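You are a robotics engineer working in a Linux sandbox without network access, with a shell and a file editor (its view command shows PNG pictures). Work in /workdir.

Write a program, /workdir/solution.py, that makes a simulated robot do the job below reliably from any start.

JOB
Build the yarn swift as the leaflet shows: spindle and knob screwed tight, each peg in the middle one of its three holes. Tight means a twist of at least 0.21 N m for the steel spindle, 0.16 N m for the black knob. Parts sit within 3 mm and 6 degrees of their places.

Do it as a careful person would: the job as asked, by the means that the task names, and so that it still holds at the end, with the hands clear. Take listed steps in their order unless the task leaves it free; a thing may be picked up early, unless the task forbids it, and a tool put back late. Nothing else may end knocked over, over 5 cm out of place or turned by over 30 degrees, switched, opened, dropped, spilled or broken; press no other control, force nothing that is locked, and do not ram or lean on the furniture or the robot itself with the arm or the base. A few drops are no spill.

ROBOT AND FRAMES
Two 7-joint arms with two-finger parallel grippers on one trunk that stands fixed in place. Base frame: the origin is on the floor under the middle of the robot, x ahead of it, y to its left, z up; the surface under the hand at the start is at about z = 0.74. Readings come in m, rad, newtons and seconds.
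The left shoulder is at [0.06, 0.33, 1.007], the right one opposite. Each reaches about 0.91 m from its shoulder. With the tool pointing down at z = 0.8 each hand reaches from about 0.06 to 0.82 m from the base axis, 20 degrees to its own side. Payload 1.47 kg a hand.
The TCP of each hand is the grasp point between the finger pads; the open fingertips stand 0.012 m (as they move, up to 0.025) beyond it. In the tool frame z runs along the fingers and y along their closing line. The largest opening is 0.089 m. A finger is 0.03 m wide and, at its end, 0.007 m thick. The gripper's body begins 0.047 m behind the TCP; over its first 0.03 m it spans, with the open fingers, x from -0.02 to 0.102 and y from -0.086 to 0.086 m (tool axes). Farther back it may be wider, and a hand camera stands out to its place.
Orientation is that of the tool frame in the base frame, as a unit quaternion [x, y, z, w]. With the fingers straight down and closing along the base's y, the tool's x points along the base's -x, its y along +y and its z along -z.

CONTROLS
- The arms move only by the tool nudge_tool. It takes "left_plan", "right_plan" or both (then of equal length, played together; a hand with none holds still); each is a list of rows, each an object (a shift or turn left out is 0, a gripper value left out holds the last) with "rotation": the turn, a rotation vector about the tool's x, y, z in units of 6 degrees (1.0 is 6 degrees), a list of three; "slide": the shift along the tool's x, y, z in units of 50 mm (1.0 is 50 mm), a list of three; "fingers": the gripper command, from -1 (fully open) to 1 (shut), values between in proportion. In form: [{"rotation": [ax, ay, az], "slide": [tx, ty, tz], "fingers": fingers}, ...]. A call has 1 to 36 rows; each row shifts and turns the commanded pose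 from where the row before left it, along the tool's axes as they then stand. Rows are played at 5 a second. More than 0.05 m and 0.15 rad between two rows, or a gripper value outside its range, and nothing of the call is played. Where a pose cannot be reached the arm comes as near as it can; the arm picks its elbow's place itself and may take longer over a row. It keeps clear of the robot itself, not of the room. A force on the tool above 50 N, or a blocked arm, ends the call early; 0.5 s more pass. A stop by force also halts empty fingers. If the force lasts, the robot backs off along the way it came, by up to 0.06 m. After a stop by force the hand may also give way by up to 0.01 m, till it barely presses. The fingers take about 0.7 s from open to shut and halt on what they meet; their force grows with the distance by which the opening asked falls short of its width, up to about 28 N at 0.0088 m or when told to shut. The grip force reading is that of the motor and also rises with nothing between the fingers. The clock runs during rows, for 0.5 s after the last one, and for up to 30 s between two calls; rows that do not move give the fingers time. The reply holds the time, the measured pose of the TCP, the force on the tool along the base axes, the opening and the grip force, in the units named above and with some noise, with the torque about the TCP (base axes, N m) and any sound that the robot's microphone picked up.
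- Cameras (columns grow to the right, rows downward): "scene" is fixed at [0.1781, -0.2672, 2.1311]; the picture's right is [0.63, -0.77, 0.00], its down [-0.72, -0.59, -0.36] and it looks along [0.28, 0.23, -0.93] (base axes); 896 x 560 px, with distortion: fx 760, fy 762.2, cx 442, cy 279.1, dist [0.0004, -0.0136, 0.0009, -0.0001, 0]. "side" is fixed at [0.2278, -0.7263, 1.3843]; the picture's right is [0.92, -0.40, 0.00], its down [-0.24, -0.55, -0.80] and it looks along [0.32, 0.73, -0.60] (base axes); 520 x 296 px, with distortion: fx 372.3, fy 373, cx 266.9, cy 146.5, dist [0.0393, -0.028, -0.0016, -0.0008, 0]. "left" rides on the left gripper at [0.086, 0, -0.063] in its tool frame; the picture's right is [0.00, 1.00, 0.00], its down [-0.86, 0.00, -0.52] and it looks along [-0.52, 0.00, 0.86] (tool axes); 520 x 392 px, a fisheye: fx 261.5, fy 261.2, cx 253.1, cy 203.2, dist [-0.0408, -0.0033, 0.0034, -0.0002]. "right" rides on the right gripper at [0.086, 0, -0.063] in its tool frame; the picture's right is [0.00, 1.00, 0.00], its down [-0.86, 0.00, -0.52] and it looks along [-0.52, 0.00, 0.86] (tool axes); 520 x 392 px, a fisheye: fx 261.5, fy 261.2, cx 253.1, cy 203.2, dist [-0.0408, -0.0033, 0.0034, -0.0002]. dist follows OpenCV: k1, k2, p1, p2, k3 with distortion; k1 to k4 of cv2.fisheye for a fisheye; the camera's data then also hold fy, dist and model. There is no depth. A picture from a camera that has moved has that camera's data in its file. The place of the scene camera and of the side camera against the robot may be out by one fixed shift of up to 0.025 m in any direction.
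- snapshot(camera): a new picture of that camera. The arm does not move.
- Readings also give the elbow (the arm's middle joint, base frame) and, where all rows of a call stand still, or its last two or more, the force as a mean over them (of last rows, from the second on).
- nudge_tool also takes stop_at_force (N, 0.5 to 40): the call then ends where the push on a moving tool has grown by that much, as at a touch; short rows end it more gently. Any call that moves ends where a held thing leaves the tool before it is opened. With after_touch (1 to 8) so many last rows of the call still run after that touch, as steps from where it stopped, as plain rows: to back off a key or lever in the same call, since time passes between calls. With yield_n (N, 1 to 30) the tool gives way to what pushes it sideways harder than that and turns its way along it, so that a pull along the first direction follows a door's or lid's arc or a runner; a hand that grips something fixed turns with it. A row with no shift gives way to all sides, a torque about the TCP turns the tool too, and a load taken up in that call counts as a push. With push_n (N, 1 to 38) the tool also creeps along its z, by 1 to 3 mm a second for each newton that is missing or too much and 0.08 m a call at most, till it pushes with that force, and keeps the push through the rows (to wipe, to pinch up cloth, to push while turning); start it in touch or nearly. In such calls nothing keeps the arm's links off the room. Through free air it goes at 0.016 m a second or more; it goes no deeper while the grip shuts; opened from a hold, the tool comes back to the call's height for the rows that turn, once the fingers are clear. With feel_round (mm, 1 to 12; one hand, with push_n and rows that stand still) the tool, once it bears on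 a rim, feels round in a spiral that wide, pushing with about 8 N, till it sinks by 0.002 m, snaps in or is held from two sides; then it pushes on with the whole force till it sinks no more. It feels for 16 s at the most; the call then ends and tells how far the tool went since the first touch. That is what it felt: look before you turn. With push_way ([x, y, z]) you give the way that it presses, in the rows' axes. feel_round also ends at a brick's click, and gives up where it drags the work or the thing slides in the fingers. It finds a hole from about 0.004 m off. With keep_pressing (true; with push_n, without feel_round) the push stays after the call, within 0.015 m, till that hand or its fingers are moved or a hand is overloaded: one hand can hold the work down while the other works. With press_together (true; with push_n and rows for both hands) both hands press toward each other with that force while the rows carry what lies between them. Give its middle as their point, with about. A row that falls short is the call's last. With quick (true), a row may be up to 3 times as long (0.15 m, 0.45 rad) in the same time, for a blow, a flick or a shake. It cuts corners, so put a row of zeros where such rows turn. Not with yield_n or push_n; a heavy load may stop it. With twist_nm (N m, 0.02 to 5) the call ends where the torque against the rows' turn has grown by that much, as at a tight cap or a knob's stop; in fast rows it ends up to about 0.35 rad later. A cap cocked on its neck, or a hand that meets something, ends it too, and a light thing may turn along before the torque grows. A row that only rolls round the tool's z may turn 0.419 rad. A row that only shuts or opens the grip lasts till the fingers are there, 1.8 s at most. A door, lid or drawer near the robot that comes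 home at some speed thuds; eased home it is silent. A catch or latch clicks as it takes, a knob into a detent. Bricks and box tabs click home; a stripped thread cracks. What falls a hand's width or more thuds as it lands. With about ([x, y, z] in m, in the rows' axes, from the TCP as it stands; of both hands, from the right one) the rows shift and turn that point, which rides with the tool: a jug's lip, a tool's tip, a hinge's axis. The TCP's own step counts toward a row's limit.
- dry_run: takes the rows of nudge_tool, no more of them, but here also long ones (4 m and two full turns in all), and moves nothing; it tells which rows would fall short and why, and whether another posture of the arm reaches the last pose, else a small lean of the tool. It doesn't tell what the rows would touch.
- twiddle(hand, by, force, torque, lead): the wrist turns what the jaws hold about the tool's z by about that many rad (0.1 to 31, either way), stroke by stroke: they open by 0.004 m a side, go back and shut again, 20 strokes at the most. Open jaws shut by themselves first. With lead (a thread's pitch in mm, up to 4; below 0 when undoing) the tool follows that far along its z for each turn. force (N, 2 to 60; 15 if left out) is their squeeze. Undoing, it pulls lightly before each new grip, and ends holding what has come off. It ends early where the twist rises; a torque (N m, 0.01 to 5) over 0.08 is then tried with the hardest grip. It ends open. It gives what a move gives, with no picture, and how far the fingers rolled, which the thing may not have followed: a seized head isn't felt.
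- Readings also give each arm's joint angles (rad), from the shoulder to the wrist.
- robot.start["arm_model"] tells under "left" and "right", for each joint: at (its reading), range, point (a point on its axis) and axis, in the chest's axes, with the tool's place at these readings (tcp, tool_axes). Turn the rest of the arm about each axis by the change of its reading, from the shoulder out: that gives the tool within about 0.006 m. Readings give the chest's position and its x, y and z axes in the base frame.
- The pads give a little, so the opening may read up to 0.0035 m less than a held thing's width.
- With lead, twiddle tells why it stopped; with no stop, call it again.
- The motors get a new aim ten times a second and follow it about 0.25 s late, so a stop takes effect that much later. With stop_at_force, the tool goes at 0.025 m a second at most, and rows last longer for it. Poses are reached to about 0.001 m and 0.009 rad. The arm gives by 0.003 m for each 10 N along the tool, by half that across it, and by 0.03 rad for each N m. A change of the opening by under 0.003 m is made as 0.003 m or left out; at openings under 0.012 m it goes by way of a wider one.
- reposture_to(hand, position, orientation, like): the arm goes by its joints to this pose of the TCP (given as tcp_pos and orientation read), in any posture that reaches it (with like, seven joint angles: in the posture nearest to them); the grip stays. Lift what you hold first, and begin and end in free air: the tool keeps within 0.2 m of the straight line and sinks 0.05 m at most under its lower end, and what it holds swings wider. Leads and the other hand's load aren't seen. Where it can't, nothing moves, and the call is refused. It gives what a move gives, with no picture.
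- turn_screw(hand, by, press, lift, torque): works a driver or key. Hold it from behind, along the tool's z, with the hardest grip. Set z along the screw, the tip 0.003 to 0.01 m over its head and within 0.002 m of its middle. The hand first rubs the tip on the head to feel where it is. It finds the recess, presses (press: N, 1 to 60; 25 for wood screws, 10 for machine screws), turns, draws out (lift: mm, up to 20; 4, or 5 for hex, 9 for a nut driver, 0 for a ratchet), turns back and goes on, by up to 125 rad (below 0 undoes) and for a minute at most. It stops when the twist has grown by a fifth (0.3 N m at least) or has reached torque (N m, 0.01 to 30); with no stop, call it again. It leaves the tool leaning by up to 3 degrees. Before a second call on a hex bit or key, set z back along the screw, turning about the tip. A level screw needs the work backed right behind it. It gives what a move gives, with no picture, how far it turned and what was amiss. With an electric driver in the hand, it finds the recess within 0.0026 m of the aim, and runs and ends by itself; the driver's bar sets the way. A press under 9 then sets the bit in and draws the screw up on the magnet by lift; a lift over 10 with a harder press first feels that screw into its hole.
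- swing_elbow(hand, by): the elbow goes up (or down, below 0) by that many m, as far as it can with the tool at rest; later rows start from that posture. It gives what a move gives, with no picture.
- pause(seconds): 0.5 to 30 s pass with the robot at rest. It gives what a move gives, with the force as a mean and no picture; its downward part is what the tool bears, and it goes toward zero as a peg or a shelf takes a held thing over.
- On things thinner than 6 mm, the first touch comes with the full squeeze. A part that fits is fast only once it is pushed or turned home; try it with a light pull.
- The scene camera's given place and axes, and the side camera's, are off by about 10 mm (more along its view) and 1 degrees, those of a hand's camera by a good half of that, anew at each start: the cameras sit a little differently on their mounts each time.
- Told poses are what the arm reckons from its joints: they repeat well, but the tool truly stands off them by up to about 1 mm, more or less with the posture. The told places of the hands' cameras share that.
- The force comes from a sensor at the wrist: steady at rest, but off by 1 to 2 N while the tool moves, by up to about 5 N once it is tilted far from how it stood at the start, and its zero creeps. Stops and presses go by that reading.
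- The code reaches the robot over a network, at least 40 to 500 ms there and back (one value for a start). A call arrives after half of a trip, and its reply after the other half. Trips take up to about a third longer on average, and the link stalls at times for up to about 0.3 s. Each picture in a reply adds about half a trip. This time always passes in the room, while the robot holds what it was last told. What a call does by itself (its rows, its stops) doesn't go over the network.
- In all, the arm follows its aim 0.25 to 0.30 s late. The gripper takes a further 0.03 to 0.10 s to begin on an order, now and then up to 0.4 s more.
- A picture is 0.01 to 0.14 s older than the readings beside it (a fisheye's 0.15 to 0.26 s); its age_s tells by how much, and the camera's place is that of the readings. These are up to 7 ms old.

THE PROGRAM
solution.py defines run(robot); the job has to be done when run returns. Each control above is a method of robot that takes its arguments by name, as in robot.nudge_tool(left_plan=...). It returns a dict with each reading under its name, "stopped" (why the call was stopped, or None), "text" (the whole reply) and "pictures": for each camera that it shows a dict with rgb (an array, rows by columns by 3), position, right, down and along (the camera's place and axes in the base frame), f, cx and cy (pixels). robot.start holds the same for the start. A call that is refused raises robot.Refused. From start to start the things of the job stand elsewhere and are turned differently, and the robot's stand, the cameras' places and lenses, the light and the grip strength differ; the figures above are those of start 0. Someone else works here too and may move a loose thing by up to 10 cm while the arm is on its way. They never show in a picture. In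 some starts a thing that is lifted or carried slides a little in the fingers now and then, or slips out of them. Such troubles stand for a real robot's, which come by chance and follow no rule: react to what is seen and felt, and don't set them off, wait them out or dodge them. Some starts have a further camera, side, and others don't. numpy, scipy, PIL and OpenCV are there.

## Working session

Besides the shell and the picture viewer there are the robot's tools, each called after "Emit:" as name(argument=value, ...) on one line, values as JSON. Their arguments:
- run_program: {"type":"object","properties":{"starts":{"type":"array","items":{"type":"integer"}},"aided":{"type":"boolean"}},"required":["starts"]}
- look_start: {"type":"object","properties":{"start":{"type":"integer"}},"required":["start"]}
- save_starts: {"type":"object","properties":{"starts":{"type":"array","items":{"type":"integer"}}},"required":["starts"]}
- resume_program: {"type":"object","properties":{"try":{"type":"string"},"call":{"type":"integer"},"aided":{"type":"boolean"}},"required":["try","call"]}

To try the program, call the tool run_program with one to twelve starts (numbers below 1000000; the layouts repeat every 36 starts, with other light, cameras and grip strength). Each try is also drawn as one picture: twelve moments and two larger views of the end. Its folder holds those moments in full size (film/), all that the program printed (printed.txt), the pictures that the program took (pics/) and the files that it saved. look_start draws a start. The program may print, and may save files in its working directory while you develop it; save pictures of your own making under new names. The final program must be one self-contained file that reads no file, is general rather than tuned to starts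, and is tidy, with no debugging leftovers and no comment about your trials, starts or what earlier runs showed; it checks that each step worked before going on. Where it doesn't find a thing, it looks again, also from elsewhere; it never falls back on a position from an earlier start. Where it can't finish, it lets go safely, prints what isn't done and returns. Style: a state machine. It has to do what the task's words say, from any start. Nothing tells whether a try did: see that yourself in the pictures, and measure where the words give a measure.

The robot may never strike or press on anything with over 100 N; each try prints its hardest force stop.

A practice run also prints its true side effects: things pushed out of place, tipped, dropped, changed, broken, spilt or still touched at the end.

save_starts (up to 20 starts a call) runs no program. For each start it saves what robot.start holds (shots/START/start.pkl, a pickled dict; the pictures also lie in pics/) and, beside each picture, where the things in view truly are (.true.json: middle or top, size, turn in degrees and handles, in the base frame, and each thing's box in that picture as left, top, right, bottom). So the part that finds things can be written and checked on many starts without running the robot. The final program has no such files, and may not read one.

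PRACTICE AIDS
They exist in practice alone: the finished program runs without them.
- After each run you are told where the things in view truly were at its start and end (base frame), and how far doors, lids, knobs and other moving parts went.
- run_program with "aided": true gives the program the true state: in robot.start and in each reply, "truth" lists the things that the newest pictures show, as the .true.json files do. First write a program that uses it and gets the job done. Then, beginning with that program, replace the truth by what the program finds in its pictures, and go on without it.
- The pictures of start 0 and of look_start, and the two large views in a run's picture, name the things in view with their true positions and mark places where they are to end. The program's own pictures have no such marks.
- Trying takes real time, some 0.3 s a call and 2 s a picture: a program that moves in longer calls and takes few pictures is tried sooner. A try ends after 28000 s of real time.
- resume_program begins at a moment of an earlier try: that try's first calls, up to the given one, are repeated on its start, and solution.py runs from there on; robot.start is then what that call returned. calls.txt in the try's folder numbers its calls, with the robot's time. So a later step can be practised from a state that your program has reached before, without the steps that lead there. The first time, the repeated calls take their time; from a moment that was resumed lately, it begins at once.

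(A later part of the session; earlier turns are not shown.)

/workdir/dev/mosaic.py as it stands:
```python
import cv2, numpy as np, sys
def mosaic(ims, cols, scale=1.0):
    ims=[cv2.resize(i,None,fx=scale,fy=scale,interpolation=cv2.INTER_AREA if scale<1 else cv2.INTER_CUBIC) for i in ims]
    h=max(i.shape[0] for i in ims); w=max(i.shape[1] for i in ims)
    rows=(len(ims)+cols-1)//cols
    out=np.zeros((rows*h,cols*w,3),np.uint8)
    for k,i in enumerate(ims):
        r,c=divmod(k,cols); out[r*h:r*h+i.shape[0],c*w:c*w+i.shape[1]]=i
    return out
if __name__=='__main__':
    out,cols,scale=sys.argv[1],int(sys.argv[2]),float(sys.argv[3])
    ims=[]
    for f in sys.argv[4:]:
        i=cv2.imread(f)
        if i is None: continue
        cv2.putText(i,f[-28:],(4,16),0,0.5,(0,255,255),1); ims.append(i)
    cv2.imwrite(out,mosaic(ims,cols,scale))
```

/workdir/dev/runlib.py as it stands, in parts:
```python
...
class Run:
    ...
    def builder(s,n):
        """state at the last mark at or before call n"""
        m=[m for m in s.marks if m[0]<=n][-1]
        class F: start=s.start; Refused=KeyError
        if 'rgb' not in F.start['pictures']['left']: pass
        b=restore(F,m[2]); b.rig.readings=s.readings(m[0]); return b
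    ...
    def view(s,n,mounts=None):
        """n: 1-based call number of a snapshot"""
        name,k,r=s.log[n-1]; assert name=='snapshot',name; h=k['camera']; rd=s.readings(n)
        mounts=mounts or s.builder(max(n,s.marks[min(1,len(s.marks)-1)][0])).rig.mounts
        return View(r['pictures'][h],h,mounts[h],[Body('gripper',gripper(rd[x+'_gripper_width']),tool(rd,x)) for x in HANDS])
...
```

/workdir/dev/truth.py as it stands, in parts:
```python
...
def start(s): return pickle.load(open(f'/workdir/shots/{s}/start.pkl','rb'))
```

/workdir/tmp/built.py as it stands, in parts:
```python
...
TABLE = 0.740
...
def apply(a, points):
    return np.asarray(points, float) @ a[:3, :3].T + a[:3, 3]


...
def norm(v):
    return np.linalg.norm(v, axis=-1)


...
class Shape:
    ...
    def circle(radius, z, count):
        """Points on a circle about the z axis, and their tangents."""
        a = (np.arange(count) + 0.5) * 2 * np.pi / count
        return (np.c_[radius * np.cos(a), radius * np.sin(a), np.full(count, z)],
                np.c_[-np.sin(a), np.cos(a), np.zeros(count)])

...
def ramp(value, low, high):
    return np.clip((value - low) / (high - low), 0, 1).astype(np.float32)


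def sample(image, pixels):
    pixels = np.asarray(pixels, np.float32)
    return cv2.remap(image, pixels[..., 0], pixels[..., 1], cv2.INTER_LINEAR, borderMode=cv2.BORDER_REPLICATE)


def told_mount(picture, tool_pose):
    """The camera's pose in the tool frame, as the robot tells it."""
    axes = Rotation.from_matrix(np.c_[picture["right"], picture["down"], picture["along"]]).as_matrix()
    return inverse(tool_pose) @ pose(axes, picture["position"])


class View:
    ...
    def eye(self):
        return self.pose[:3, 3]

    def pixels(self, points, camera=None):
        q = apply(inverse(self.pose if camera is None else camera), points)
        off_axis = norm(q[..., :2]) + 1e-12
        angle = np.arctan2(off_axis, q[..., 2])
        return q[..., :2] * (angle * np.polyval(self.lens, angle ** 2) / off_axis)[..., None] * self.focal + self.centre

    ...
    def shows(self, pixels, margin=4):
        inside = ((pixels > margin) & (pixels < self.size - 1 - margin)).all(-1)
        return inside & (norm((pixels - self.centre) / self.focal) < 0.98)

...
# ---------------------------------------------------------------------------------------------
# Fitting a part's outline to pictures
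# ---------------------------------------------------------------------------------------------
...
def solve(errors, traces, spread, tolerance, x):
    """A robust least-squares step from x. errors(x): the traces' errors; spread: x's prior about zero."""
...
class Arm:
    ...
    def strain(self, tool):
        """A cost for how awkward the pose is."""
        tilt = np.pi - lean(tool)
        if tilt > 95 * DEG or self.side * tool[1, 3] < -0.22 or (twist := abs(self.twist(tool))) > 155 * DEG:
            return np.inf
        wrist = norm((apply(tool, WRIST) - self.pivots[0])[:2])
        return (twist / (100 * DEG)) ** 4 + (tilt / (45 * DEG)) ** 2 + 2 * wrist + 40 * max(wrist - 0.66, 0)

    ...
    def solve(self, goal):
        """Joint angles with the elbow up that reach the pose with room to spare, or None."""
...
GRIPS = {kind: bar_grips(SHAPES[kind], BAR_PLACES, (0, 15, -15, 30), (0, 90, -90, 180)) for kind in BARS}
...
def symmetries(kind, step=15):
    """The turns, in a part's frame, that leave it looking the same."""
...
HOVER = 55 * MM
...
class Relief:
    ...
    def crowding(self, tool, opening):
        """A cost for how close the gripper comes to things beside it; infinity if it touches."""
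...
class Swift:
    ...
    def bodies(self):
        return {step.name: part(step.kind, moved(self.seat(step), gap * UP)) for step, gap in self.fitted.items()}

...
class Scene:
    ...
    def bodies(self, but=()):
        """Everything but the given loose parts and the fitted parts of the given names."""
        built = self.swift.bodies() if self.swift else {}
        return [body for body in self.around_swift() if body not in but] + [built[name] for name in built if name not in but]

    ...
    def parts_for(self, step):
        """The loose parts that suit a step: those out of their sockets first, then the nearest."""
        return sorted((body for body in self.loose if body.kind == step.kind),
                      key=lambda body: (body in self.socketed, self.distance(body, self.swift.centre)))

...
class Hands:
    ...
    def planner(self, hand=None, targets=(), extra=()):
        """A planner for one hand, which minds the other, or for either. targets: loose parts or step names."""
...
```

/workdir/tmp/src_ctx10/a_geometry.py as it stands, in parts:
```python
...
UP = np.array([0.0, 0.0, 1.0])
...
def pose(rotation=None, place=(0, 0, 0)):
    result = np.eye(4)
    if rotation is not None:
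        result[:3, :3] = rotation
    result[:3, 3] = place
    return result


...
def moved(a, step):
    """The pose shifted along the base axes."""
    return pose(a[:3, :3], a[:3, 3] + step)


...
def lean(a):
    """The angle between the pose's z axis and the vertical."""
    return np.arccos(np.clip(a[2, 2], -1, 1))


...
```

Emit:
resume_program(try="031_start28", call=231, aided=true)

```text
start 28: the program ran to its end; ended at 689 s after 23 calls; force stops 0; side effects: sw knob is still touched; picture: runs/032_start28/film.png
truly, at the start (base frame, m): beech foot middle [0.685, 0.12, 0.753], turned -86.0 degrees; walnut foot middle [0.8, -0.228, 0.753], turned -167.0 degrees; beech arm middle [0.391, 0.241, 0.749], turned -89.0 degrees; walnut arm middle [0.609, -0.037, 0.749], turned 7.0 degrees; wooden spacer middle [0.611, -0.179, 0.753], turned -146.0 degrees; brass bearing ring middle [0.423, -0.173, 0.744], turned -76.0 degrees; brass bearing ring middle [0.734, -0.109, 0.744], turned 108.0 degrees; wooden peg middle [0.607, 0.326, 0.798], turned 106.0 degrees; wooden peg middle [0.621, 0.278, 0.798], turned 106.0 degrees; wooden peg middle [0.655, 0.339, 0.798], turned 106.0 degrees; wooden peg middle [0.669, 0.291, 0.798], turned 106.0 degrees; steel spindle middle [0.788, 0.315, 0.751], turned 44.0 degrees; black knob middle [0.719, -0.313, 0.75], turned 4.0 degrees; starched round mat middle [0.675, 0.67, 0.788], turned -79.0 degrees; drying stand middle [0.675, 0.67, 0.763], turned 90.0 degrees
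truly, at the end (base frame, m): beech foot middle [0.525, -0.013, 0.753], turned -145.0 degrees; walnut foot middle [0.525, -0.013, 0.753], turned 126.0 degrees; beech arm middle [0.525, -0.013, 0.825], turned -100.0 degrees; walnut arm middle [0.525, -0.013, 0.825], turned -10.0 degrees; wooden spacer middle [0.525, -0.013, 0.795], turned -112.0 degrees; brass bearing ring middle [0.525, -0.013, 0.812], turned -116.0 degrees; brass bearing ring middle [0.525, -0.013, 0.838], turned 130.0 degrees; wooden peg middle [0.607, 0.326, 0.798], turned 106.0 degrees; wooden peg middle [0.621, 0.278, 0.798], turned 106.0 degrees; wooden peg middle [0.655, 0.339, 0.798], turned 106.0 degrees; wooden peg middle [0.669, 0.291, 0.798], turned 106.0 degrees; steel spindle middle [0.525, -0.013, 0.799], turned 37.0 degrees; black knob middle [0.525, -0.013, 0.861], turned 155.0 degrees; peg block middle [0.662, 0.315, 0.753], turned -74.0 degrees; leaflet middle [0.933, 0.083, 0.873], turned -89.0 degrees; starched round mat middle [0.675, 0.67, 0.788], turned -79.0 degrees
start [0. 0. 0.] [ 0.3 -0.3  0.2] 565.5 None
[('spindle', [0.519, -0.016, 0.799], 0), ('ck knob', [0.52, -0.017, 0.863], 0)]
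push [0.2 0.1 0. ] [ 0.  -0.9  2.5] 567.7 None
   4 pull False 7.00 -0.20
caught? False
pulled [ 0.4 -0.3  7. ] [ 0.3 -0.5 -0.2] 571.1 None
over [0, 0] [ 0.  -0.5  3. ] [ 0.4 -0.4 -0.1] 573.3 None
 felt [ 1.5  2.6 -2.8] [0.4 2.1 5.5] 590.7 None
    ['the right tool went since the first touch: [0.0011, 0.0028, -0.0025]']
over [2.5, 0] [ 3.  -0.9  2.8] [ 0.5 -0.2  0. ] 593.0 None
 felt [ 1.6 -0.7 -2.7] [-0.2  1.4  3.3] 610.5 None
    ['the right tool went since the first touch: [-0.0018, -0.0001, -0.0026]']
over [-2.5, 0] [-1.7  0.   3.6] [ 0.7 -0.2 -6.6] 612.6 None
 felt [-0.3 -0.3 -2.7] [ 1.5 -2.3  6. ] 630.3 None
    ['the right tool went since the first touch: [0.0003, -0.0008, 0.0]']
over [0, 2.5] [-0.7  2.7  2.4] [ 0.7 -0.1 -0.1] 632.4 None
 felt [-0.8  3.3 32.1] [ 0.8 -0.1 -0.2] 649.3 None
    ['the right tool went since the first touch: [0.0002, 0.0005, 0.0295]']
over [0, -2.5] [ 0.4 -2.5  2.2] [ 0.6 -0.1 -0.1] 651.4 None
 felt [-6.   6.1 -2.6] [-2.6 -0.6  5. ] 668.8 None
    ['the right tool went since the first touch: [-0.0066, 0.0086, -0.0025]']
over [3, 3] [4.4 3.4 6.2] [ 0.5 -0.5 -6.9] 671.0 None
 felt [ 4.4  3.9 -2.5] [-0.2 -0.5 -2.5] 689.0 None
    ['the right tool went since the first touch: [-0.0004, 0.0006, 0.0]']
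[('spindle', [0.525, -0.013, 0.799], 0), ('ck knob', [0.525, -0.013, 0.861], 0)]
calls 23 real 302
```

```bash
cd /workdir; cat > tmp/top.py <<'E'
import sys; sys.path.insert(0,'/workdir/dev')
from runlib import *
def top(b,S=700):
    im=np.full((int(0.9*S),int(1.3*S),3),235,np.uint8)
    def px(p): return np.rint(np.c_[(0.75-p[:,1])*S,(1.1-p[:,0])*S]).astype(np.int32)
    for p in px(b.scene.clutter): cv2.circle(im,tuple(map(int,p)),1,(160,160,255),-1)
    for body in b.scene.bodies():
        for h in body.shape.hulls: cv2.fillConvexPoly(im,cv2.convexHull(px(apply(body.pose,h))),{'beech':(120,190,230),'walnut':(40,70,130),'brass':(0,200,200),'black':(0,0,0),'steel':(120,120,120)}.get(body.shape.material,(200,255,200)))
    a=px(b.scene.area); cv2.rectangle(im,tuple(map(int,a[0])),tuple(map(int,a[1])),(255,0,0))
    c=tuple(map(int,px(b.scene.swift.centre[None])[0]))
    for r in (0.125,0.19): cv2.circle(im,c,int(r*S),(0,150,0))
    return im
if __name__=='__main__':
    ims=[top(Run(a.split(':')[0]).builder(int(a.split(':')[1]))) for a in sys.argv[1:]]
    cv2.imwrite('/workdir/tmp/a.png',np.hstack(ims))
E
python3 tmp/top.py 031_start29:62 031_start35:66
```

```text
(no output)
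```

View /workdir/tmp/a.png

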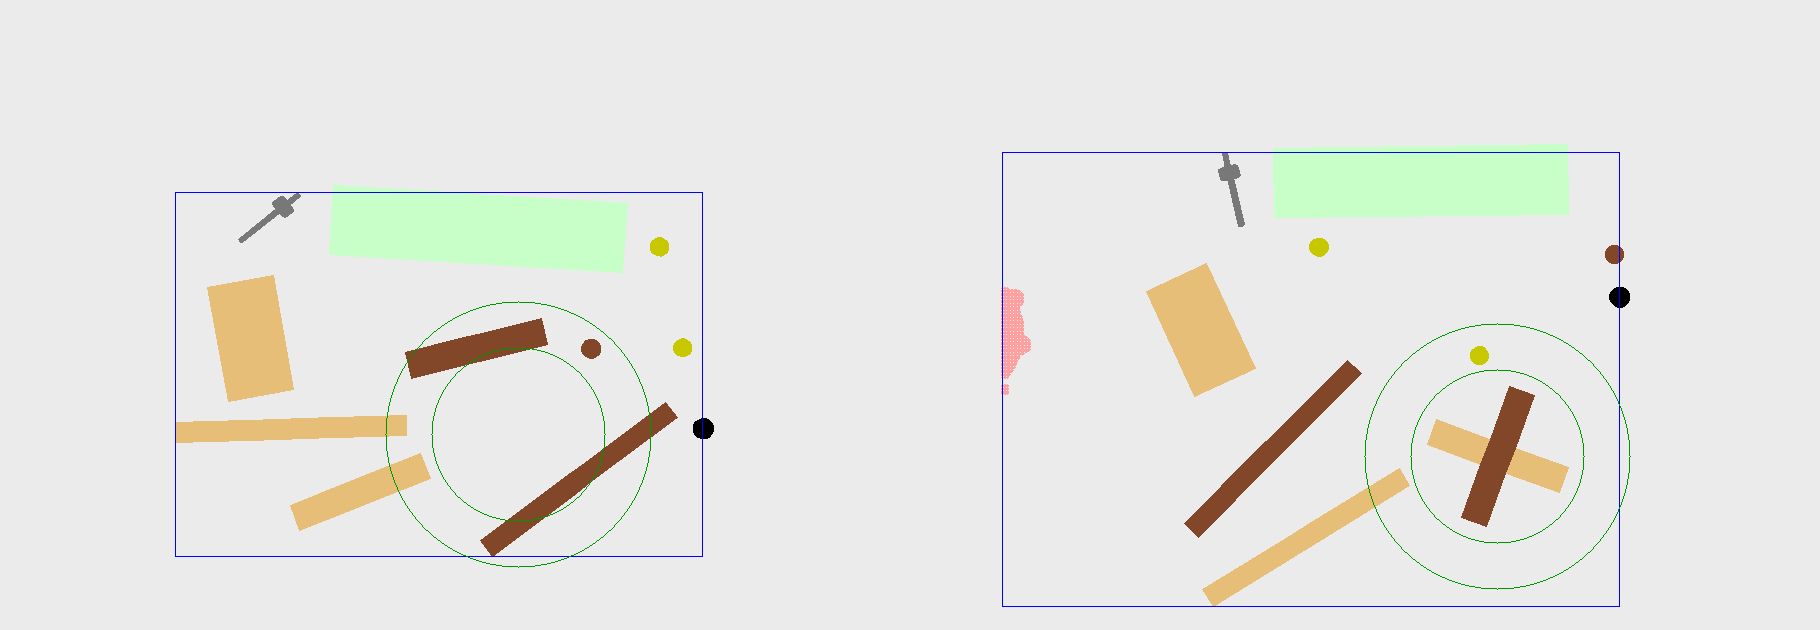

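```bash
cd /workdir; cat dev/truth.py; cat > tmp/ortho.py <<'E'
import sys; sys.path.insert(0,'/workdir/dev')
from lib import *
import truth as TR
S=230; ims=[]
for n in map(int,sys.argv[1:]):
    p=TR.start(n)['pictures']['scene']; R=np.array([p['right'],p['down'],p['along']])
    X,Y=np.mgrid[1.3:-0.0:-1/S,1.1:-1.0:-1/S]; P=np.dstack([X,Y,X*0+TABLE]); q=(P-p['position'])@R.T
    px=(q[...,:2]/q[...,2:]*p['f']+[p['cx'],p['cy']]).astype(np.float32)
    im=cv2.remap(np.asarray(p['rgb'])[...,::-1].copy(),px[...,0],px[...,1],cv2.INTER_LINEAR)
    for x in (0.2,0.3): cv2.line(im,(0,int((1.3-x)*S)),(im.shape[1],int((1.3-x)*S)),(255,0,0))
    for y in (-0.5,0.6): cv2.line(im,(int((1.1-y)*S),0),(int((1.1-y)*S),im.shape[0]),(255,0,0))
    cv2.putText(im,str(n),(5,20),0,0.7,(0,255,255),2); ims.append(im)
cv2.imwrite('/workdir/tmp/a.png',np.vstack([np.hstack(ims[i:i+4]) for i in range(0,len(ims),4)]))
E
python3 tmp/ortho.py 29 35 27 23 20 32 0 1 2 3 4 5 6 7 8 9
```

```text
import json,glob,pickle,numpy as np
def truth(s):
    out=[]
    for f in glob.glob(f'/workdir/shots/{s}/pics/*.true.json'):
        for t in json.load(open(f))['things']:
            if not any(o['name']==t['name'] and o.get('centre')==t.get('centre') for o in out): out.append(t)
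    return out
def start(s): return pickle.load(open(f'/workdir/shots/{s}/start.pkl','rb'))
```

View /workdir/tmp/a.png

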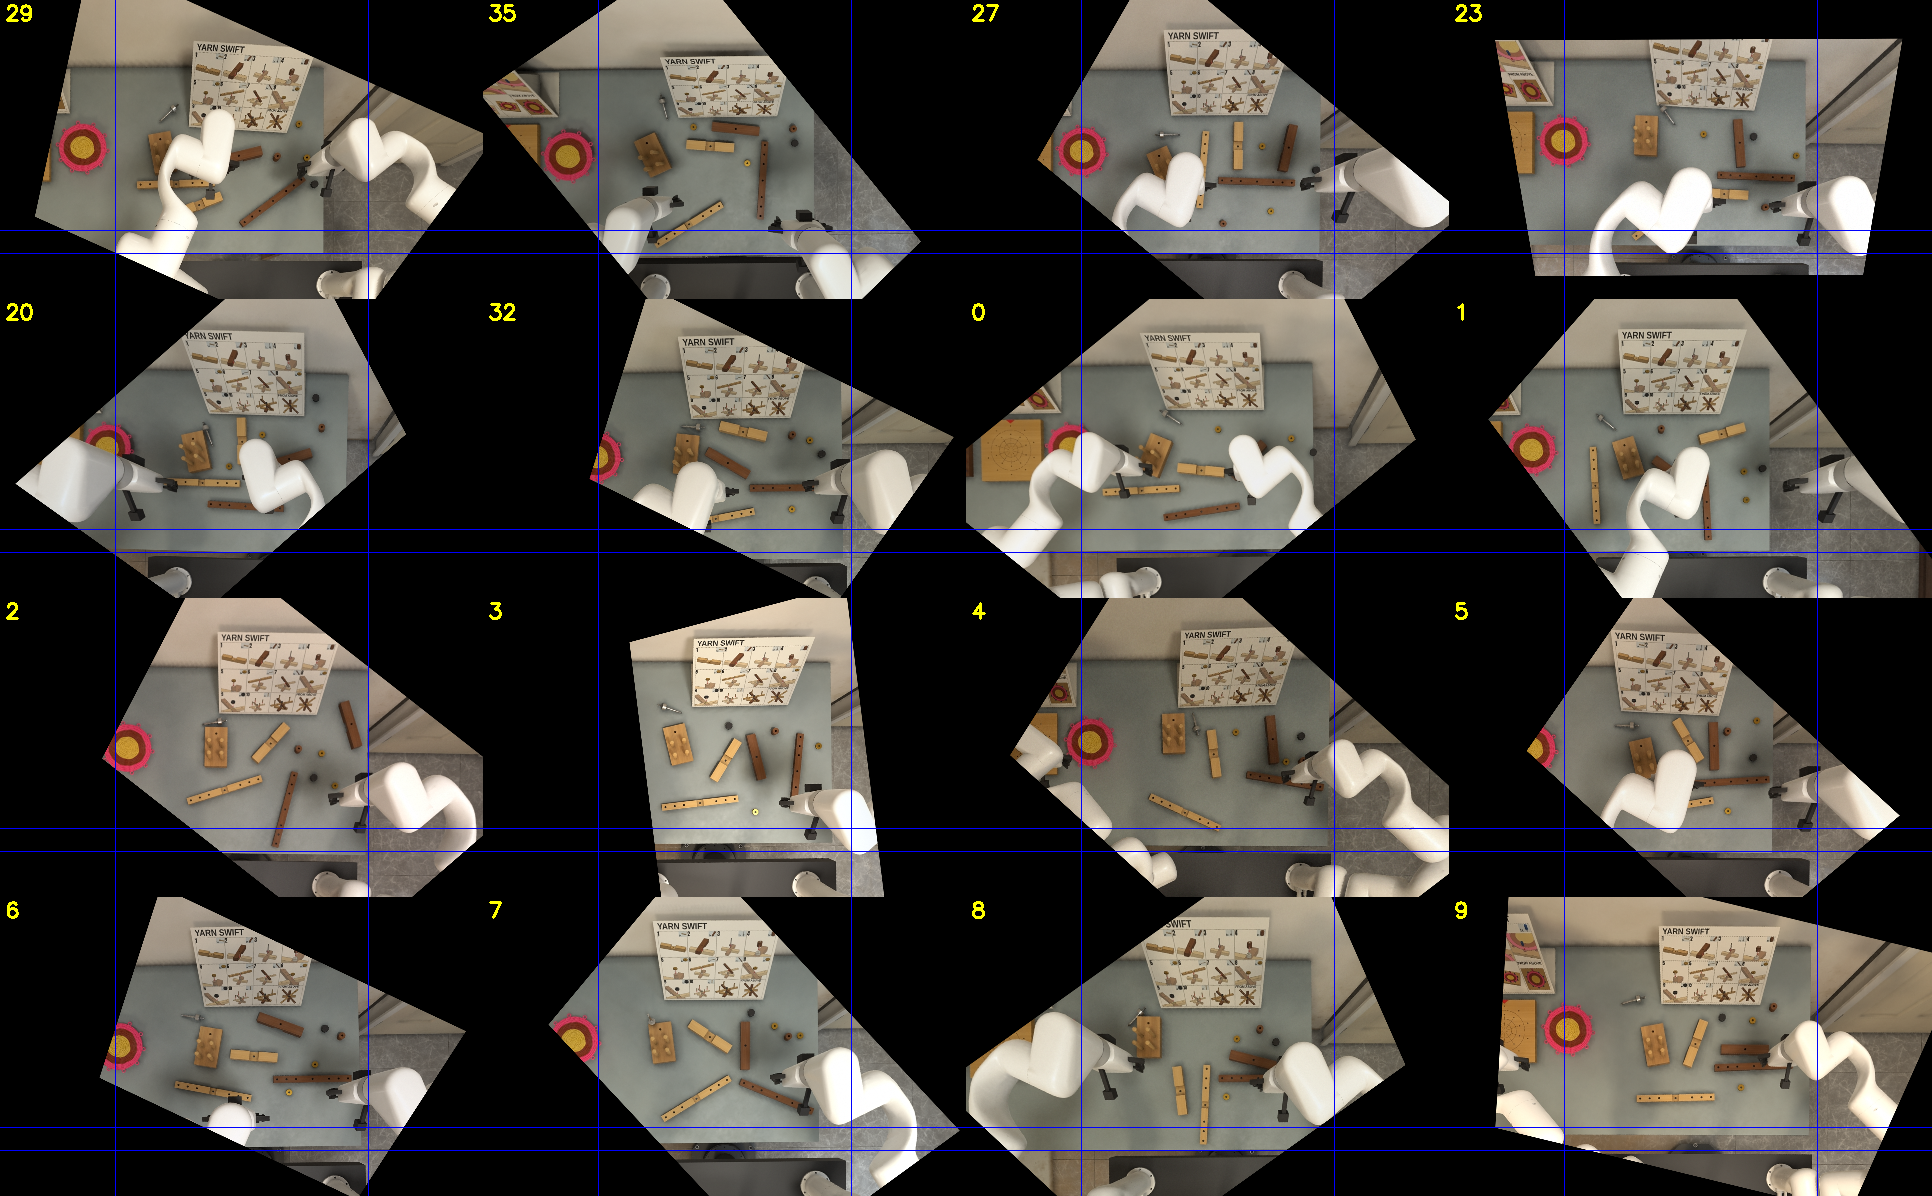

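```bash
cd /workdir; sed -n 330,549p src/b_vision.py; cat dev/t31.py
```

```text
    """The turns about the vertical that make a part in this attitude look different."""
    shape = SHAPES[kind]
    if len(shape.drums) and abs(attitude[2, 2]) > 0.99:
        return [0.0]
    both_ways = kind in ("spindle", "peg", "knob", "block")
    return np.arange(0, 360 if both_ways else 180, 4 if shape.radius > 0.07 else 12) * DEG


def candidates(kind, attitude, views, known, bounds, floor, most):
    """The likeliest poses for a part that lies in this attitude on a surface at height floor."""
    lying = part(kind, resting(kind, attitude))
    top = apply(lying.pose, lying.shape.corners)[:, 2].max()
    plan = Plan(views, bounds, floor + (0.03 if top > 0.05 else 0.45 * top if kind == "spindle" else 0.8 * top), known)
    evidence = plan.evidence(lying.shape.material)
    best, yaw = np.zeros_like(evidence), np.zeros_like(evidence)
    for angle in headings(kind, attitude):
        merit = cv2.filter2D(evidence, -1, stencil(lying.at(turn(z=angle) @ lying.pose)), borderType=cv2.BORDER_CONSTANT)
        yaw[merit > best] = angle
        best = np.maximum(best, merit)
    found = []
    while len(found) < most and best.max() > 0.15:
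        row, column = np.unravel_index(best.argmax(), best.shape)
        found.append(shift(*plan.spots[row, column, :2], floor) @ turn(z=yaw[row, column]) @ lying.pose)
        cv2.circle(best, (int(column), int(row)), 10, 0, -1)
    return found


def search_clutter(views, known):
    """Points over whatever coloured thing is on the table and is none of the known ones."""
    plan = Plan(views, WHOLE_TABLE, TABLE + 0.02, known)
    cells = cv2.morphologyEx((plan.evidence("coloured") > 0.5).astype(np.uint8), cv2.MORPH_OPEN, np.ones((7, 7)))
    return plan.spots[cells > 0] + 0.04 * UP


def sweep(body, views, reach):
    """The body shifted, within reach, to where its outline lies best along edges, and how well."""
    steps = np.arange(-reach, reach + MM, CELL)
    steps = np.array(np.meshgrid(steps, steps, [0.0])).reshape(3, -1).T
    merit = np.zeros(len(steps))
    for view in views:
        points, _, _, normals, _ = (a[::2] for a in outline(view, body, []))
        if len(points):
            grain = sample(view.grain, view.pixels(apply(body.pose, points) + steps[:, None]))
            merit += (grain * np.c_[normals[:, 0] ** 2 - normals[:, 1] ** 2, 2 * normals.prod(1)]).sum((1, 2))
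    return merit.max(), body.at(moved(body.pose, steps[merit.argmax()]))


def best_swept(guesses, views, reach, most):
    swept = sorted((sweep(guess, views, reach) for guess in guesses), key=lambda result: -result[0])
    return [body for _, body in swept[:most]]


def nearest(views, place, count, reach=1.0):
    """The views that show the place from closest by."""
    showing = [view for view in views if view.shows(view.pixels(place), 15) and norm(view.eye - place) < reach]
    return sorted(showing, key=lambda view: norm(view.eye - place))[:count]


def around(place, reach):
    return np.array([place[:2] - reach, place[:2] + reach])


def best_of(matches, known):
    """The best of the matches that hold and leave room for the known things, or None."""
    matches = [m for m in matches if m and all(overlap(m.body, other) < 4 * MM for other in known)]
    return max(matches, key=lambda m: m.merit, default=None)


def search(kind, attitudes, views, known, bounds=WHOLE_TABLE, most=3):
    """The best match for a part of this kind that lies on the table and is not among the known ones, or None."""
    guesses = [part(kind, guess) for attitude in attitudes
               for guess in candidates(kind, attitude, views, known, bounds, TABLE, most)]
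    if kind not in ("spindle", "peg"):
        return best_of([fit(guess, views, known, LYING) for guess in guesses], known)
    matches = []
    for guess in guesses:
        turns = [guess.at(turned_about(guess.pose, guess.middle, (end + angle) * DEG))
                 for end in (0, 180) for angle in range(-15, 16, 5)]
        matches += [fit(body, views, known, LYING, reaches=(4, 3, 3))
                    for body in best_swept(turns, nearest(views, guess.middle, 3), 16 * MM, 2)]
    return best_of(matches, known)


def search_spindle_at(block, views, known):
    """The best match for the spindle where it stands with its collar on the block or lies beside it, or None."""
    guesses = [part("spindle", block.pose @ shift(x * MM, y * MM, 5 * MM)) for x in range(-80, 81, 40) for y in (-40, 0, 40)]
    guesses = best_swept(guesses, nearest(views, block.middle, 3), 22 * MM, 4)
    matches = [fit(guess, views, known, (6, 6, 0.5, 3, 3, 0), reaches=(5, 4, 3, 3)) for guess in guesses]
    return best_of(matches + [search("spindle", ATTITUDES["spindle"][:1], views, known, around(block.place, 0.22))], known)


def fallen_candidates(kind, views, known, place, most):
    """The poses, at any height and attitude near a place, in which a part best fills what looks like its material."""
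    shape, dice = SHAPES[kind], np.random.default_rng(0)
    cell, heights = np.array([CELL, CELL, 6 * MM]), TABLE + np.arange(3, 126, 6) * MM
    tops = [np.inf if body.shape.material in (shape.material, "paper") else body.skin()[:, 2].max() for body in known]
    plans = [Plan(views, around(place, 0.28), height, [body for body, top in zip(known, tops) if top > height + 3 * MM])
             for height in heights]
    volume, origin = np.dstack([plan.evidence(shape.material) for plan in plans]), plans[0].spots[0, 0]
    half = np.ptp(shape.corners, axis=0) / 2
    cloud = dice.uniform(-1, 1, (20000, 3)) * (half + 0.012)
    depths = shape.distance(cloud + shape.middle)
    probes = np.vstack([cloud[depths < 0][:80], cloud[(depths > 5 * MM) & (depths < 0.012)][:80]])

    def merits(turns, middles):
        points = probes @ turns.transpose(0, 2, 1) + middles[:, None]
        evidence = map_coordinates(volume, ((points - origin) / cell).T, order=1, mode="nearest").T
        return evidence[:, :80].mean(1) - 0.6 * evidence[:, 80:].mean(1) - 30 * np.maximum(TABLE - points[:, :80, 2].min(1), 0)

    odds = volume.ravel().astype(float) ** 4 + 1e-12
    middles = origin + cell * np.transpose(np.unravel_index(dice.choice(len(odds), 6000, p=odds / odds.sum()), volume.shape))
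    turns = Rotation.random(6000, dice).as_matrix()
    likely = np.argsort(-merits(turns, middles))[:200]
    turns, middles = turns[likely], middles[likely]
    best, strides = merits(turns, middles), np.r_[6 * MM + 0.2 * half, 0.012 / np.maximum(half[[1, 0, 0]], half[[2, 2, 1]])]
    for scale in np.geomspace(1, 0.08, 120):
        steps = scale * strides * dice.normal(size=(200, 6)) * dice.integers(2, size=(200, 6))
        tried = turns @ Rotation.from_rotvec(steps[:, 3:]).as_matrix(), middles + (turns @ steps[:, :3, None])[..., 0]
        better = (merit := merits(*tried)) > best
        turns[better], middles[better], best[better] = tried[0][better], tried[1][better], merit[better]
    found = []
    for k in np.argsort(-best)[:np.sum(best > 0.2)]:
        body = part(kind, pose(turns[k], middles[k]) @ shift(*-shape.middle))
        if len(found) < most and all(other.distance(body.skin()).max() > 0.25 * shape.radius for other in found):
            found.append(body)
    return found


def search_fallen(kind, views, known, place):
    """The best match for a part that has fallen near a place, and may lean or lie on other things, or None."""
    views, matches, middle = nearest(views, place, 5, 0.45), [], SHAPES[kind].middle
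    for guess in fallen_candidates(kind, views, known, place, 4):
        if len(guess.shape.boxes):
            level_roll = np.arctan2(-guess.pose[2, 1], guess.pose[2, 2])
            twins = [turn(x=start + roll * DEG) for start in (0, level_roll) for roll in (0, 90, 180, 270)]
        else:
            twins = [np.eye(4), turn(x=np.pi)]
        matches += [fit(guess.at(guess.pose @ shift(*middle) @ twin @ shift(*-middle)), views, known,
                        (8, 8, 8, 12, 12, 12), reaches=(8, 6, 4, 3, 3)) for twin in twins]
    return best_of(matches, known)


def search_leaflet(views, known):
    """The leaflet, found by its long bright lower edge at the back of the table, or None."""
    plan = Plan(views, WHOLE_TABLE, TABLE, known)
    evidence = plan.evidence("paper")
    guesses = []
    for angle in np.arange(-20, 21) * DEG:
        line = np.zeros((221, 221), np.float32)
        end = np.rint(105 * level(angle)[:2] * [1, -1]).astype(int)
        cv2.line(line, (110 - end).tolist(), (110 + end).tolist(), 1.0, 2)
        merit = cv2.filter2D(evidence, -1, line / line.sum(), borderType=cv2.BORDER_CONSTANT)
        merit[plan.spots[..., 0] < 0.6] = 0
        spot = plan.spots[np.unravel_index(merit.argmax(), merit.shape)]
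        guesses.append((merit.max(), shift(*spot) @ turn(z=angle) @ turn(y=LEAFLET_LEAN)))
    guess = max(guesses, key=lambda g: g[0])[1]
    matches = [fit(part("leaflet", guess @ shift(y=aside)), views, known, LYING) for aside in (0, -0.02, 0.02)]
    best = max(matches, key=lambda m: m.count)
    return best.body if best else None


def search_block(views, known):
    """The peg block, its spare hole toward its x, or None."""
    match = search("block", ATTITUDES["block"], views, known, most=2)
    if match is None:
        return None
    both = [match.body, match.body.at(match.body.pose @ turn(z=np.pi))]
    spots = np.vstack([apply(body.pose, body.shape.holes[:, :3]) for body in both])
    lights = [sample(view.light, view.pixels(spots)[None])[0] for view in views
              if view.shows(view.pixels(spots)).all() and sample(view.open, view.pixels(spots)[None]).all()]
    return both[np.mean(lights, 0).argmin()] if lights else None


def overlap(body, other):
    """How deep two bodies reach into each other; below zero, the gap between them."""
    gap = norm(body.middle - other.middle) - body.shape.radius - other.shape.radius
    return -gap if gap > 0.03 else -other.distance(body.skin()).min()


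def calibrate(views, bars, told):
    """Corrects the told mounts of both cameras by views of lying bars and of the open fingertips.

    The views and the bars are moved to suit.
    """
    spread = np.r_[np.tile([5 * MM, 5 * MM, 12 * MM] + [0.7 * DEG] * 3, 2), np.tile([0.02, 0.02, 0.1], len(bars)), 0.3]
    first = [body.pose for body in bars]

    def unpack(y):
        return ({hand: told[hand] @ shift(*step[:3]) @ turn(*step[3:]) for hand, step in zip(HANDS, y[:12].reshape(2, 6))},
                [shift(*step[:2]) @ turned_about(start, start[:3, 3], step[2])
                 for start, step in zip(first, y[12:-1].reshape(-1, 3))])

    def errors(y):
        mounts, poses = unpack(y)
        return np.concatenate([t.misses(t.view.tool, t.view.tool @ mounts[t.view.hand]) if k is None else
                               t.misses(poses[k], t.view.tool @ mounts[t.view.hand]) + y[-1] for k, t in traces])

    x = np.zeros(len(spread))
    for reach in (14, 12, 9, 6, 5, 4, 3, 3, None):
        mounts, poses = unpack(x)
        for view in views:
            view.pose = view.tool @ mounts[view.hand]
        for body, new_pose in zip(bars, poses):
            body.pose = new_pose
        if reach:
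            traces = [(k, trace(view, body, bars, reach)) for k, body in enumerate(bars) for view in views]
            if reach <= 6:
                traces += [(None, trace_fingertips(view, reach + 2)) for view in views]
            traces = [(k, t) for k, t in traces if t]
            x = solve(errors, [t for _, t in traces], spread, 0.25 * reach, x)
    return mounts


def trace_fingertips(view, reach):
    """The edges of the camera's own fingertips, fully open."""
    t = trace(view, Body("fingertips", FINGERTIPS, view.tool), [], reach)
    if t:
        x, y, z = t.points.T
        t.found &= (z > 1 * MM) | ((np.abs(y) < 45 * MM) & (x < 0) & (z > -18 * MM))
    return t
from lib import *
C=pickle.load(open('/workdir/tmp/cal014.pkl','rb')); KK=pickle.load(open('/workdir/tmp/known014.pkl','rb'))
for d in sorted(glob.glob('/workdir/runs/014_*')):
    L=pickle.load(open(d+'/log.pkl','rb')); t0=time.time()
    E=[e for e in L if e[0]=='survey']; views=[mkview(e) for e in E]; told={e[1]:told_mount(e[2],tool(e[3],e[1])) for e in E}; bars=[]
    for kind in BARS: bars+=[part(kind,g) for g in candidates(kind,np.eye(4),views,bars,WHOLE_TABLE,TABLE,1)]
    calibrate(views,bars,told); sc=Scene(); sh=[judge(b,views,bars).share for b in bars]; sc.loose=[b for b in bars if judge(b,views,bars)]
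    miss=sc.take_stock(views,[]); K=[part(*k) for k in KK[d]]
    err=max(min(norm(k.middle-b.middle) for k in K if k.kind==b.kind) for b in sc.bodies())
    print(d[-7:],np.round(sh,2),miss,'maxdiff %.1f'%(err*1000),'%.1fs'%(time.time()-t0),flush=True)
```

```bash
cd /workdir; cat > tmp/tab.py <<'E'
import sys; sys.path.insert(0,'/workdir/dev')
from runlib import *
ims=[]
for name in sys.argv[1:]:
    R=Run(name); ns=[i+1 for i in range(30) if R.log[i][0]=='snapshot']; views=[R.view(n) for n in ns]
    X,Y=np.mgrid[1.05:0.1:-0.004,0.8:-0.65:-0.004]; P=np.dstack([X,Y,X*0+TABLE]); acc=0; W=0; T=0
    for v in views:
        px=v.pixels(P); w=v.shows(px)*sample(v.open,px)*ramp((v.eye[2]-TABLE)/norm(P-v.eye),0.4,1)**2
        logs=np.log(cv2.GaussianBlur(v.rgb,(0,0),1.5)+4); l=sample(logs,px); red=l[...,0]-l[...,1]; orange=l[...,0]-l[...,2]
        m=(w>0.2)&(abs(X-.53)<.25)&(abs(Y)<.3)&(orange<0.42); red-=np.median(red[m]); 
        acc=acc+w[...,None]*sample(v.rgb,px); W=W+w; T=T+w*red
    im=np.uint8(acc/(W[...,None]+1e-6))[...,::-1]; t=np.uint8(np.clip(128+T/(W+1e-6)*800,0,255))*(W>0.01)
    ims.append(np.vstack([im,np.dstack([t]*3).astype(np.uint8)]))
cv2.imwrite('/workdir/tmp/a.png',np.vstack([np.hstack(ims[i:i+5]) for i in range(0,len(ims),5)]))
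E
python3 tmp/tab.py 031_start{29,35,18,19,20,23,24,26,27,28}
```

```text
(no output)
```

View /workdir/tmp/a.png

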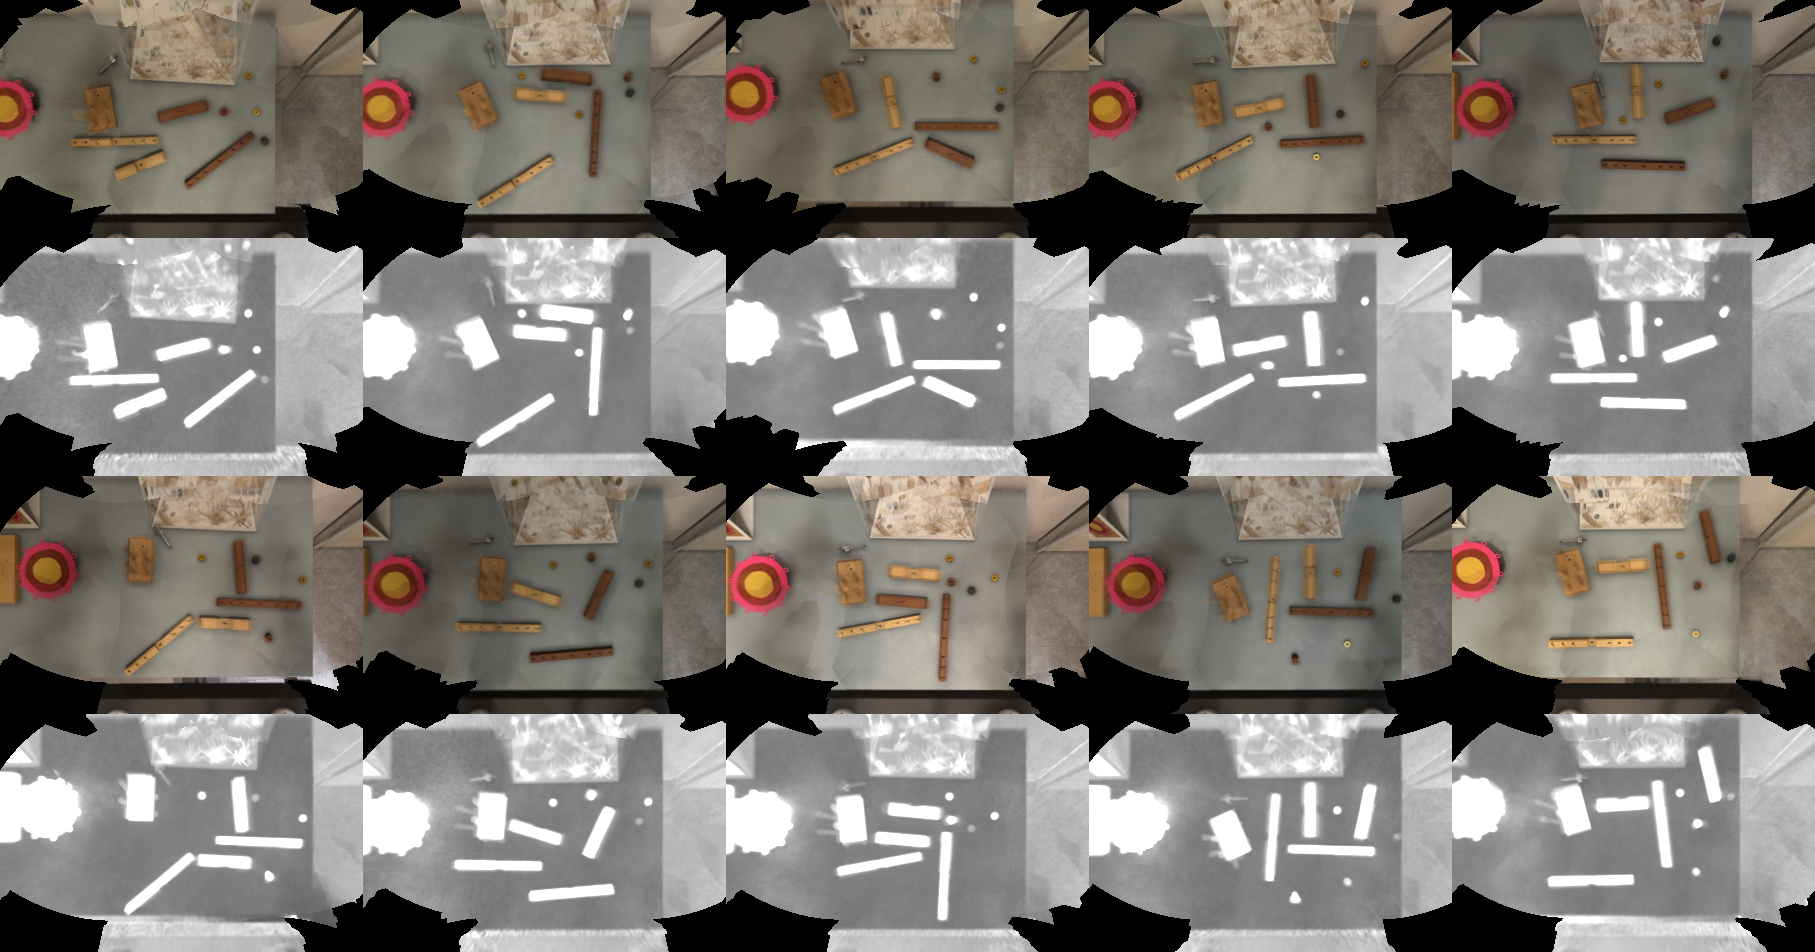

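```bash
cd /workdir; cat > tmp/d35.py <<'E'
import sys; sys.path.insert(0,'/workdir/dev')
from runlib import *
R=Run('031_start35'); b=R.builder(66); body=b.scene.parts_for(b.step)[0]; P=b.planner(targets=[body]); arm=b.rig.arms['left']
print(body.pose)
for k,g in enumerate(GRIPS['spindle']):
    out=[]
    for j,v in enumerate(symmetries('spindle')):
        t=body.pose@v@g.tool; s=arm.strain(t)
        if np.isfinite(s):
            c=min(P.full.crowding(t,g.width+p) for p in (0.03,0.016,0.008)); sh=P.bare.crowding(t,g.width)
            if np.isfinite(c+sh): out.append((round(s,1),c,arm.solve(t) is not None,arm.solve(moved(t,HOVER*UP)) is not None,round(180-np.degrees(lean(t)))))
    print(k,g.width,g.cost,out)
E
python3 tmp/d35.py; grep -n '"spindle"' src/a_geometry.py; sed -n 215,312p src/a_geometry.py
```

```text
[[ 0.144  0.226 -0.963  0.882]
 [ 0.033 -0.974 -0.223  0.301]
 [-0.989 -0.    -0.148  0.76 ]
 [ 0.     0.     0.     1.   ]]
0 0.008 0.0 []
1 0.008 1.5 []
2 0.029500000000000002 0.5 []
3 0.029500000000000002 0.0 []
4 0.029500000000000002 0.5 []
5 0.029500000000000002 0.5 []
6 0.029500000000000002 0.0 [(np.float64(4.9), 2.0, False, False, 17)]
7 0.029500000000000002 0.5 [(np.float64(9.2), 8.0, False, False, 11), (np.float64(8.8), 1.0, False, False, 19)]
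8 0.016 2.4166666666666665 [(np.float64(5.2), 4.0, False, False, 31), (np.float64(5.9), 2.0, False, False, 46), (np.float64(7.1), 2.0, False, False, 60)]
9 0.016 1.75 [(np.float64(5.2), 1.0, False, False, 31), (np.float64(6.0), 1.0, False, False, 46), (np.float64(7.1), 2.0, False, False, 60)]
10 0.016 2.4166666666666665 [(np.float64(5.3), 1.0, False, False, 31), (np.float64(6.0), 1.0, False, False, 46)]
11 0.016 2.9166666666666665 [(np.float64(5.2), 2.0, False, False, 31), (np.float64(5.9), 1.0, False, False, 46), (np.float64(7.1), 1.0, False, False, 60)]
12 0.016 2.25 [(np.float64(5.2), 0.3, False, False, 31), (np.float64(5.9), 1.0, False, False, 46), (np.float64(7.1), 1.0, False, False, 60)]
13 0.016 2.9166666666666665 [(np.float64(5.2), 0.3, False, False, 31), (np.float64(6.0), 1.0, False, False, 46)]
14 0.008 2.0666666666666664 []
15 0.008 1.7666666666666666 []
16 0.008 2.1 []
17 0.008 2.5 []
18 0.008 3.0 []
19 0.008 2.0666666666666664 [(np.float64(7.9), 4.0, False, False, 1), (np.float64(7.5), 4.0, False, False, 15), (np.float64(7.6), 8.0, False, False, 30)]
20 0.008 1.7666666666666666 [(np.float64(5.7), 8.0, False, False, 1), (np.float64(5.2), 8.0, False, False, 15)]
21 0.008 2.1 [(np.float64(5.3), 4.0, False, False, 1), (np.float64(4.8), 8.0, False, False, 15)]
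22 0.008 2.5 [(np.float64(4.8), 4.0, False, False, 1)]
23 0.008 3.0 [(np.float64(4.3), 4.0, False, False, 1)]
227:    "spindle": Shape("steel", drums=[(3.8, 0, 21), *chamfered(14.6, 21, 37), (4, 37, 107), (3.2, 107, 108)], spacing=3.0),
309:    "spindle": [turn(y=98.5 * DEG), np.eye(4)],
def sleeve(material, radius, height, bore):
    return Shape(material, drums=chamfered(radius, 0, height), holes=[(0, 0, height, bore, 1), (0, 0, 0, bore, -1)])


# Each part's origin is the middle of its underside as it sits in the finished swift.
SHAPES = {
    "beech foot": bar("beech", 200, 38, 26, True, (), 4.35),
    "walnut foot": bar("walnut", 200, 38, 26, False, (), 4.35),
    "beech arm": bar("beech", 330, 28, 18, True, (70, 110, 150), 4.2),
    "walnut arm": bar("walnut", 330, 28, 18, False, (70, 110, 150), 4.2),
    "spacer": sleeve("walnut", 13.6, 26, 4.3),
    "ring": sleeve("brass", 13.2, 8, 4.6),
    "spindle": Shape("steel", drums=[(3.8, 0, 21), *chamfered(14.6, 21, 37), (4, 37, 107), (3.2, 107, 108)], spacing=3.0),
    "knob": Shape("black", drums=[(10, 0, 6), (14.6, 6, 20)]),
    "peg": Shape("beech", drums=[(3.9, 0, 15), (7, 15, 86), (8.2, 86, 90.5), (5.8, 90.5, 93.5)]),
    "block": Shape("beech", boxes=[(-82.5, 82.5, -47.5, 47.5, 0, 26)], holes=[(55, 0, 26, 4.55, 1)], spacing=5.0),
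    "leaflet": Shape("paper", boxes=[(0, 3, -210, 210, 0, 282)], spacing=5.5),
}
LEAFLET_LEAN = 20 * DEG
PEG_SOCKETS = [(x * MM, y * MM, 11 * MM) for x in (-50, 0) for y in (-25, 25)]
PEG_RADIUS = 110 * MM
FINGERTIPS = Shape("black", spacing=1.5, boxes=[
    (-x, x, *sorted((side * inner, side * outer)), -22, tip) for side in (-1, 1)
    for x, inner, outer, tip in ((14.2, 44.4, 46.4, 10.8), (15, 46.4, 52, 10.7))])


def fingertip(opening):
    """How far the fingertips stand beyond the TCP; the fingers swing on links."""
    return np.sqrt(0.055 ** 2 - (0.035465 - (WIDEST - opening) / 2) ** 2) - 0.030039


@lru_cache(maxsize=None)
def gripper_shape(opening_mm):
    half, tip = opening_mm / 2, fingertip(opening_mm * MM) / MM
    boxes = [(-20, 30, -48, 48, -77, -47), (-38, 40, -48, 48, -150, -77), (-58, -33, -22, 22, -122, -78),
             (73, 110, -18, 18, -100, -62), (30, 85, -12, 12, -125, -85)]
    for side in (-1, 1):
        for x, inner, outer, low, high in ((15, 0, 7, tip - 12, tip), (15, 0, 12, tip - 45, tip - 12),
                                           (17, 0, 25, tip - 64, tip - 42), (18, 5, 42, -88, tip - 64)):
            boxes.append((-x, x, *sorted((side * (half + inner), side * (half + outer))), low, high))
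    return Shape("black", boxes=boxes, drums=[(48, -270, -150)], spacing=10.0)


def gripper(opening):
    """The gripper with its camera and the wrist, in the tool frame."""
    return gripper_shape(int(round(min(max(opening, 0.0), WIDEST) / MM)))


@dataclass(eq=False)
class Body:
    """A shape at a pose. A part's kind is its key in SHAPES."""
    kind: str
    shape: Shape
    pose: np.ndarray

    @property
    def place(self):
        return self.pose[:3, 3]

    @property
    def middle(self):
        return apply(self.pose, self.shape.middle)

    def at(self, new_pose):
        return Body(self.kind, self.shape, new_pose)

    def skin(self):
        return apply(self.pose, self.shape.skin)

    def distance(self, points):
        return self.shape.distance(apply(inverse(self.pose), points))

    def cast(self, eye, rays):
        return self.shape.cast(apply(inverse(self.pose), eye), rays @ self.pose[:3, :3])


def part(kind, part_pose):
    return Body(kind, SHAPES[kind], part_pose)


def resting(kind, attitude):
    """The pose of a part that lies in that attitude, its middle over the origin, on z = 0."""
    shape = SHAPES[kind]
    middle = apply(attitude, shape.middle)
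    return shift(-middle[0], -middle[1], -apply(attitude, shape.corners)[:, 2].min()) @ attitude


# The ways in which each part can lie; the first is the usual one.
BAR_ATTITUDES = [np.eye(4), turn(x=np.pi), turn(x=np.pi / 2)]
ATTITUDES = {kind: BAR_ATTITUDES for kind in SHAPES if kind.endswith(("foot", "arm"))}
ATTITUDES.update({
    "spacer": [np.eye(4), turn(y=np.pi / 2)],
    "ring": [np.eye(4), turn(y=np.pi / 2)],
    "knob": [np.eye(4), turn(y=np.pi), turn(y=np.pi / 2)],
    "spindle": [turn(y=98.5 * DEG), np.eye(4)],
    "peg": [turn(y=88.8 * DEG)],
    "block": [np.eye(4)],
})
```

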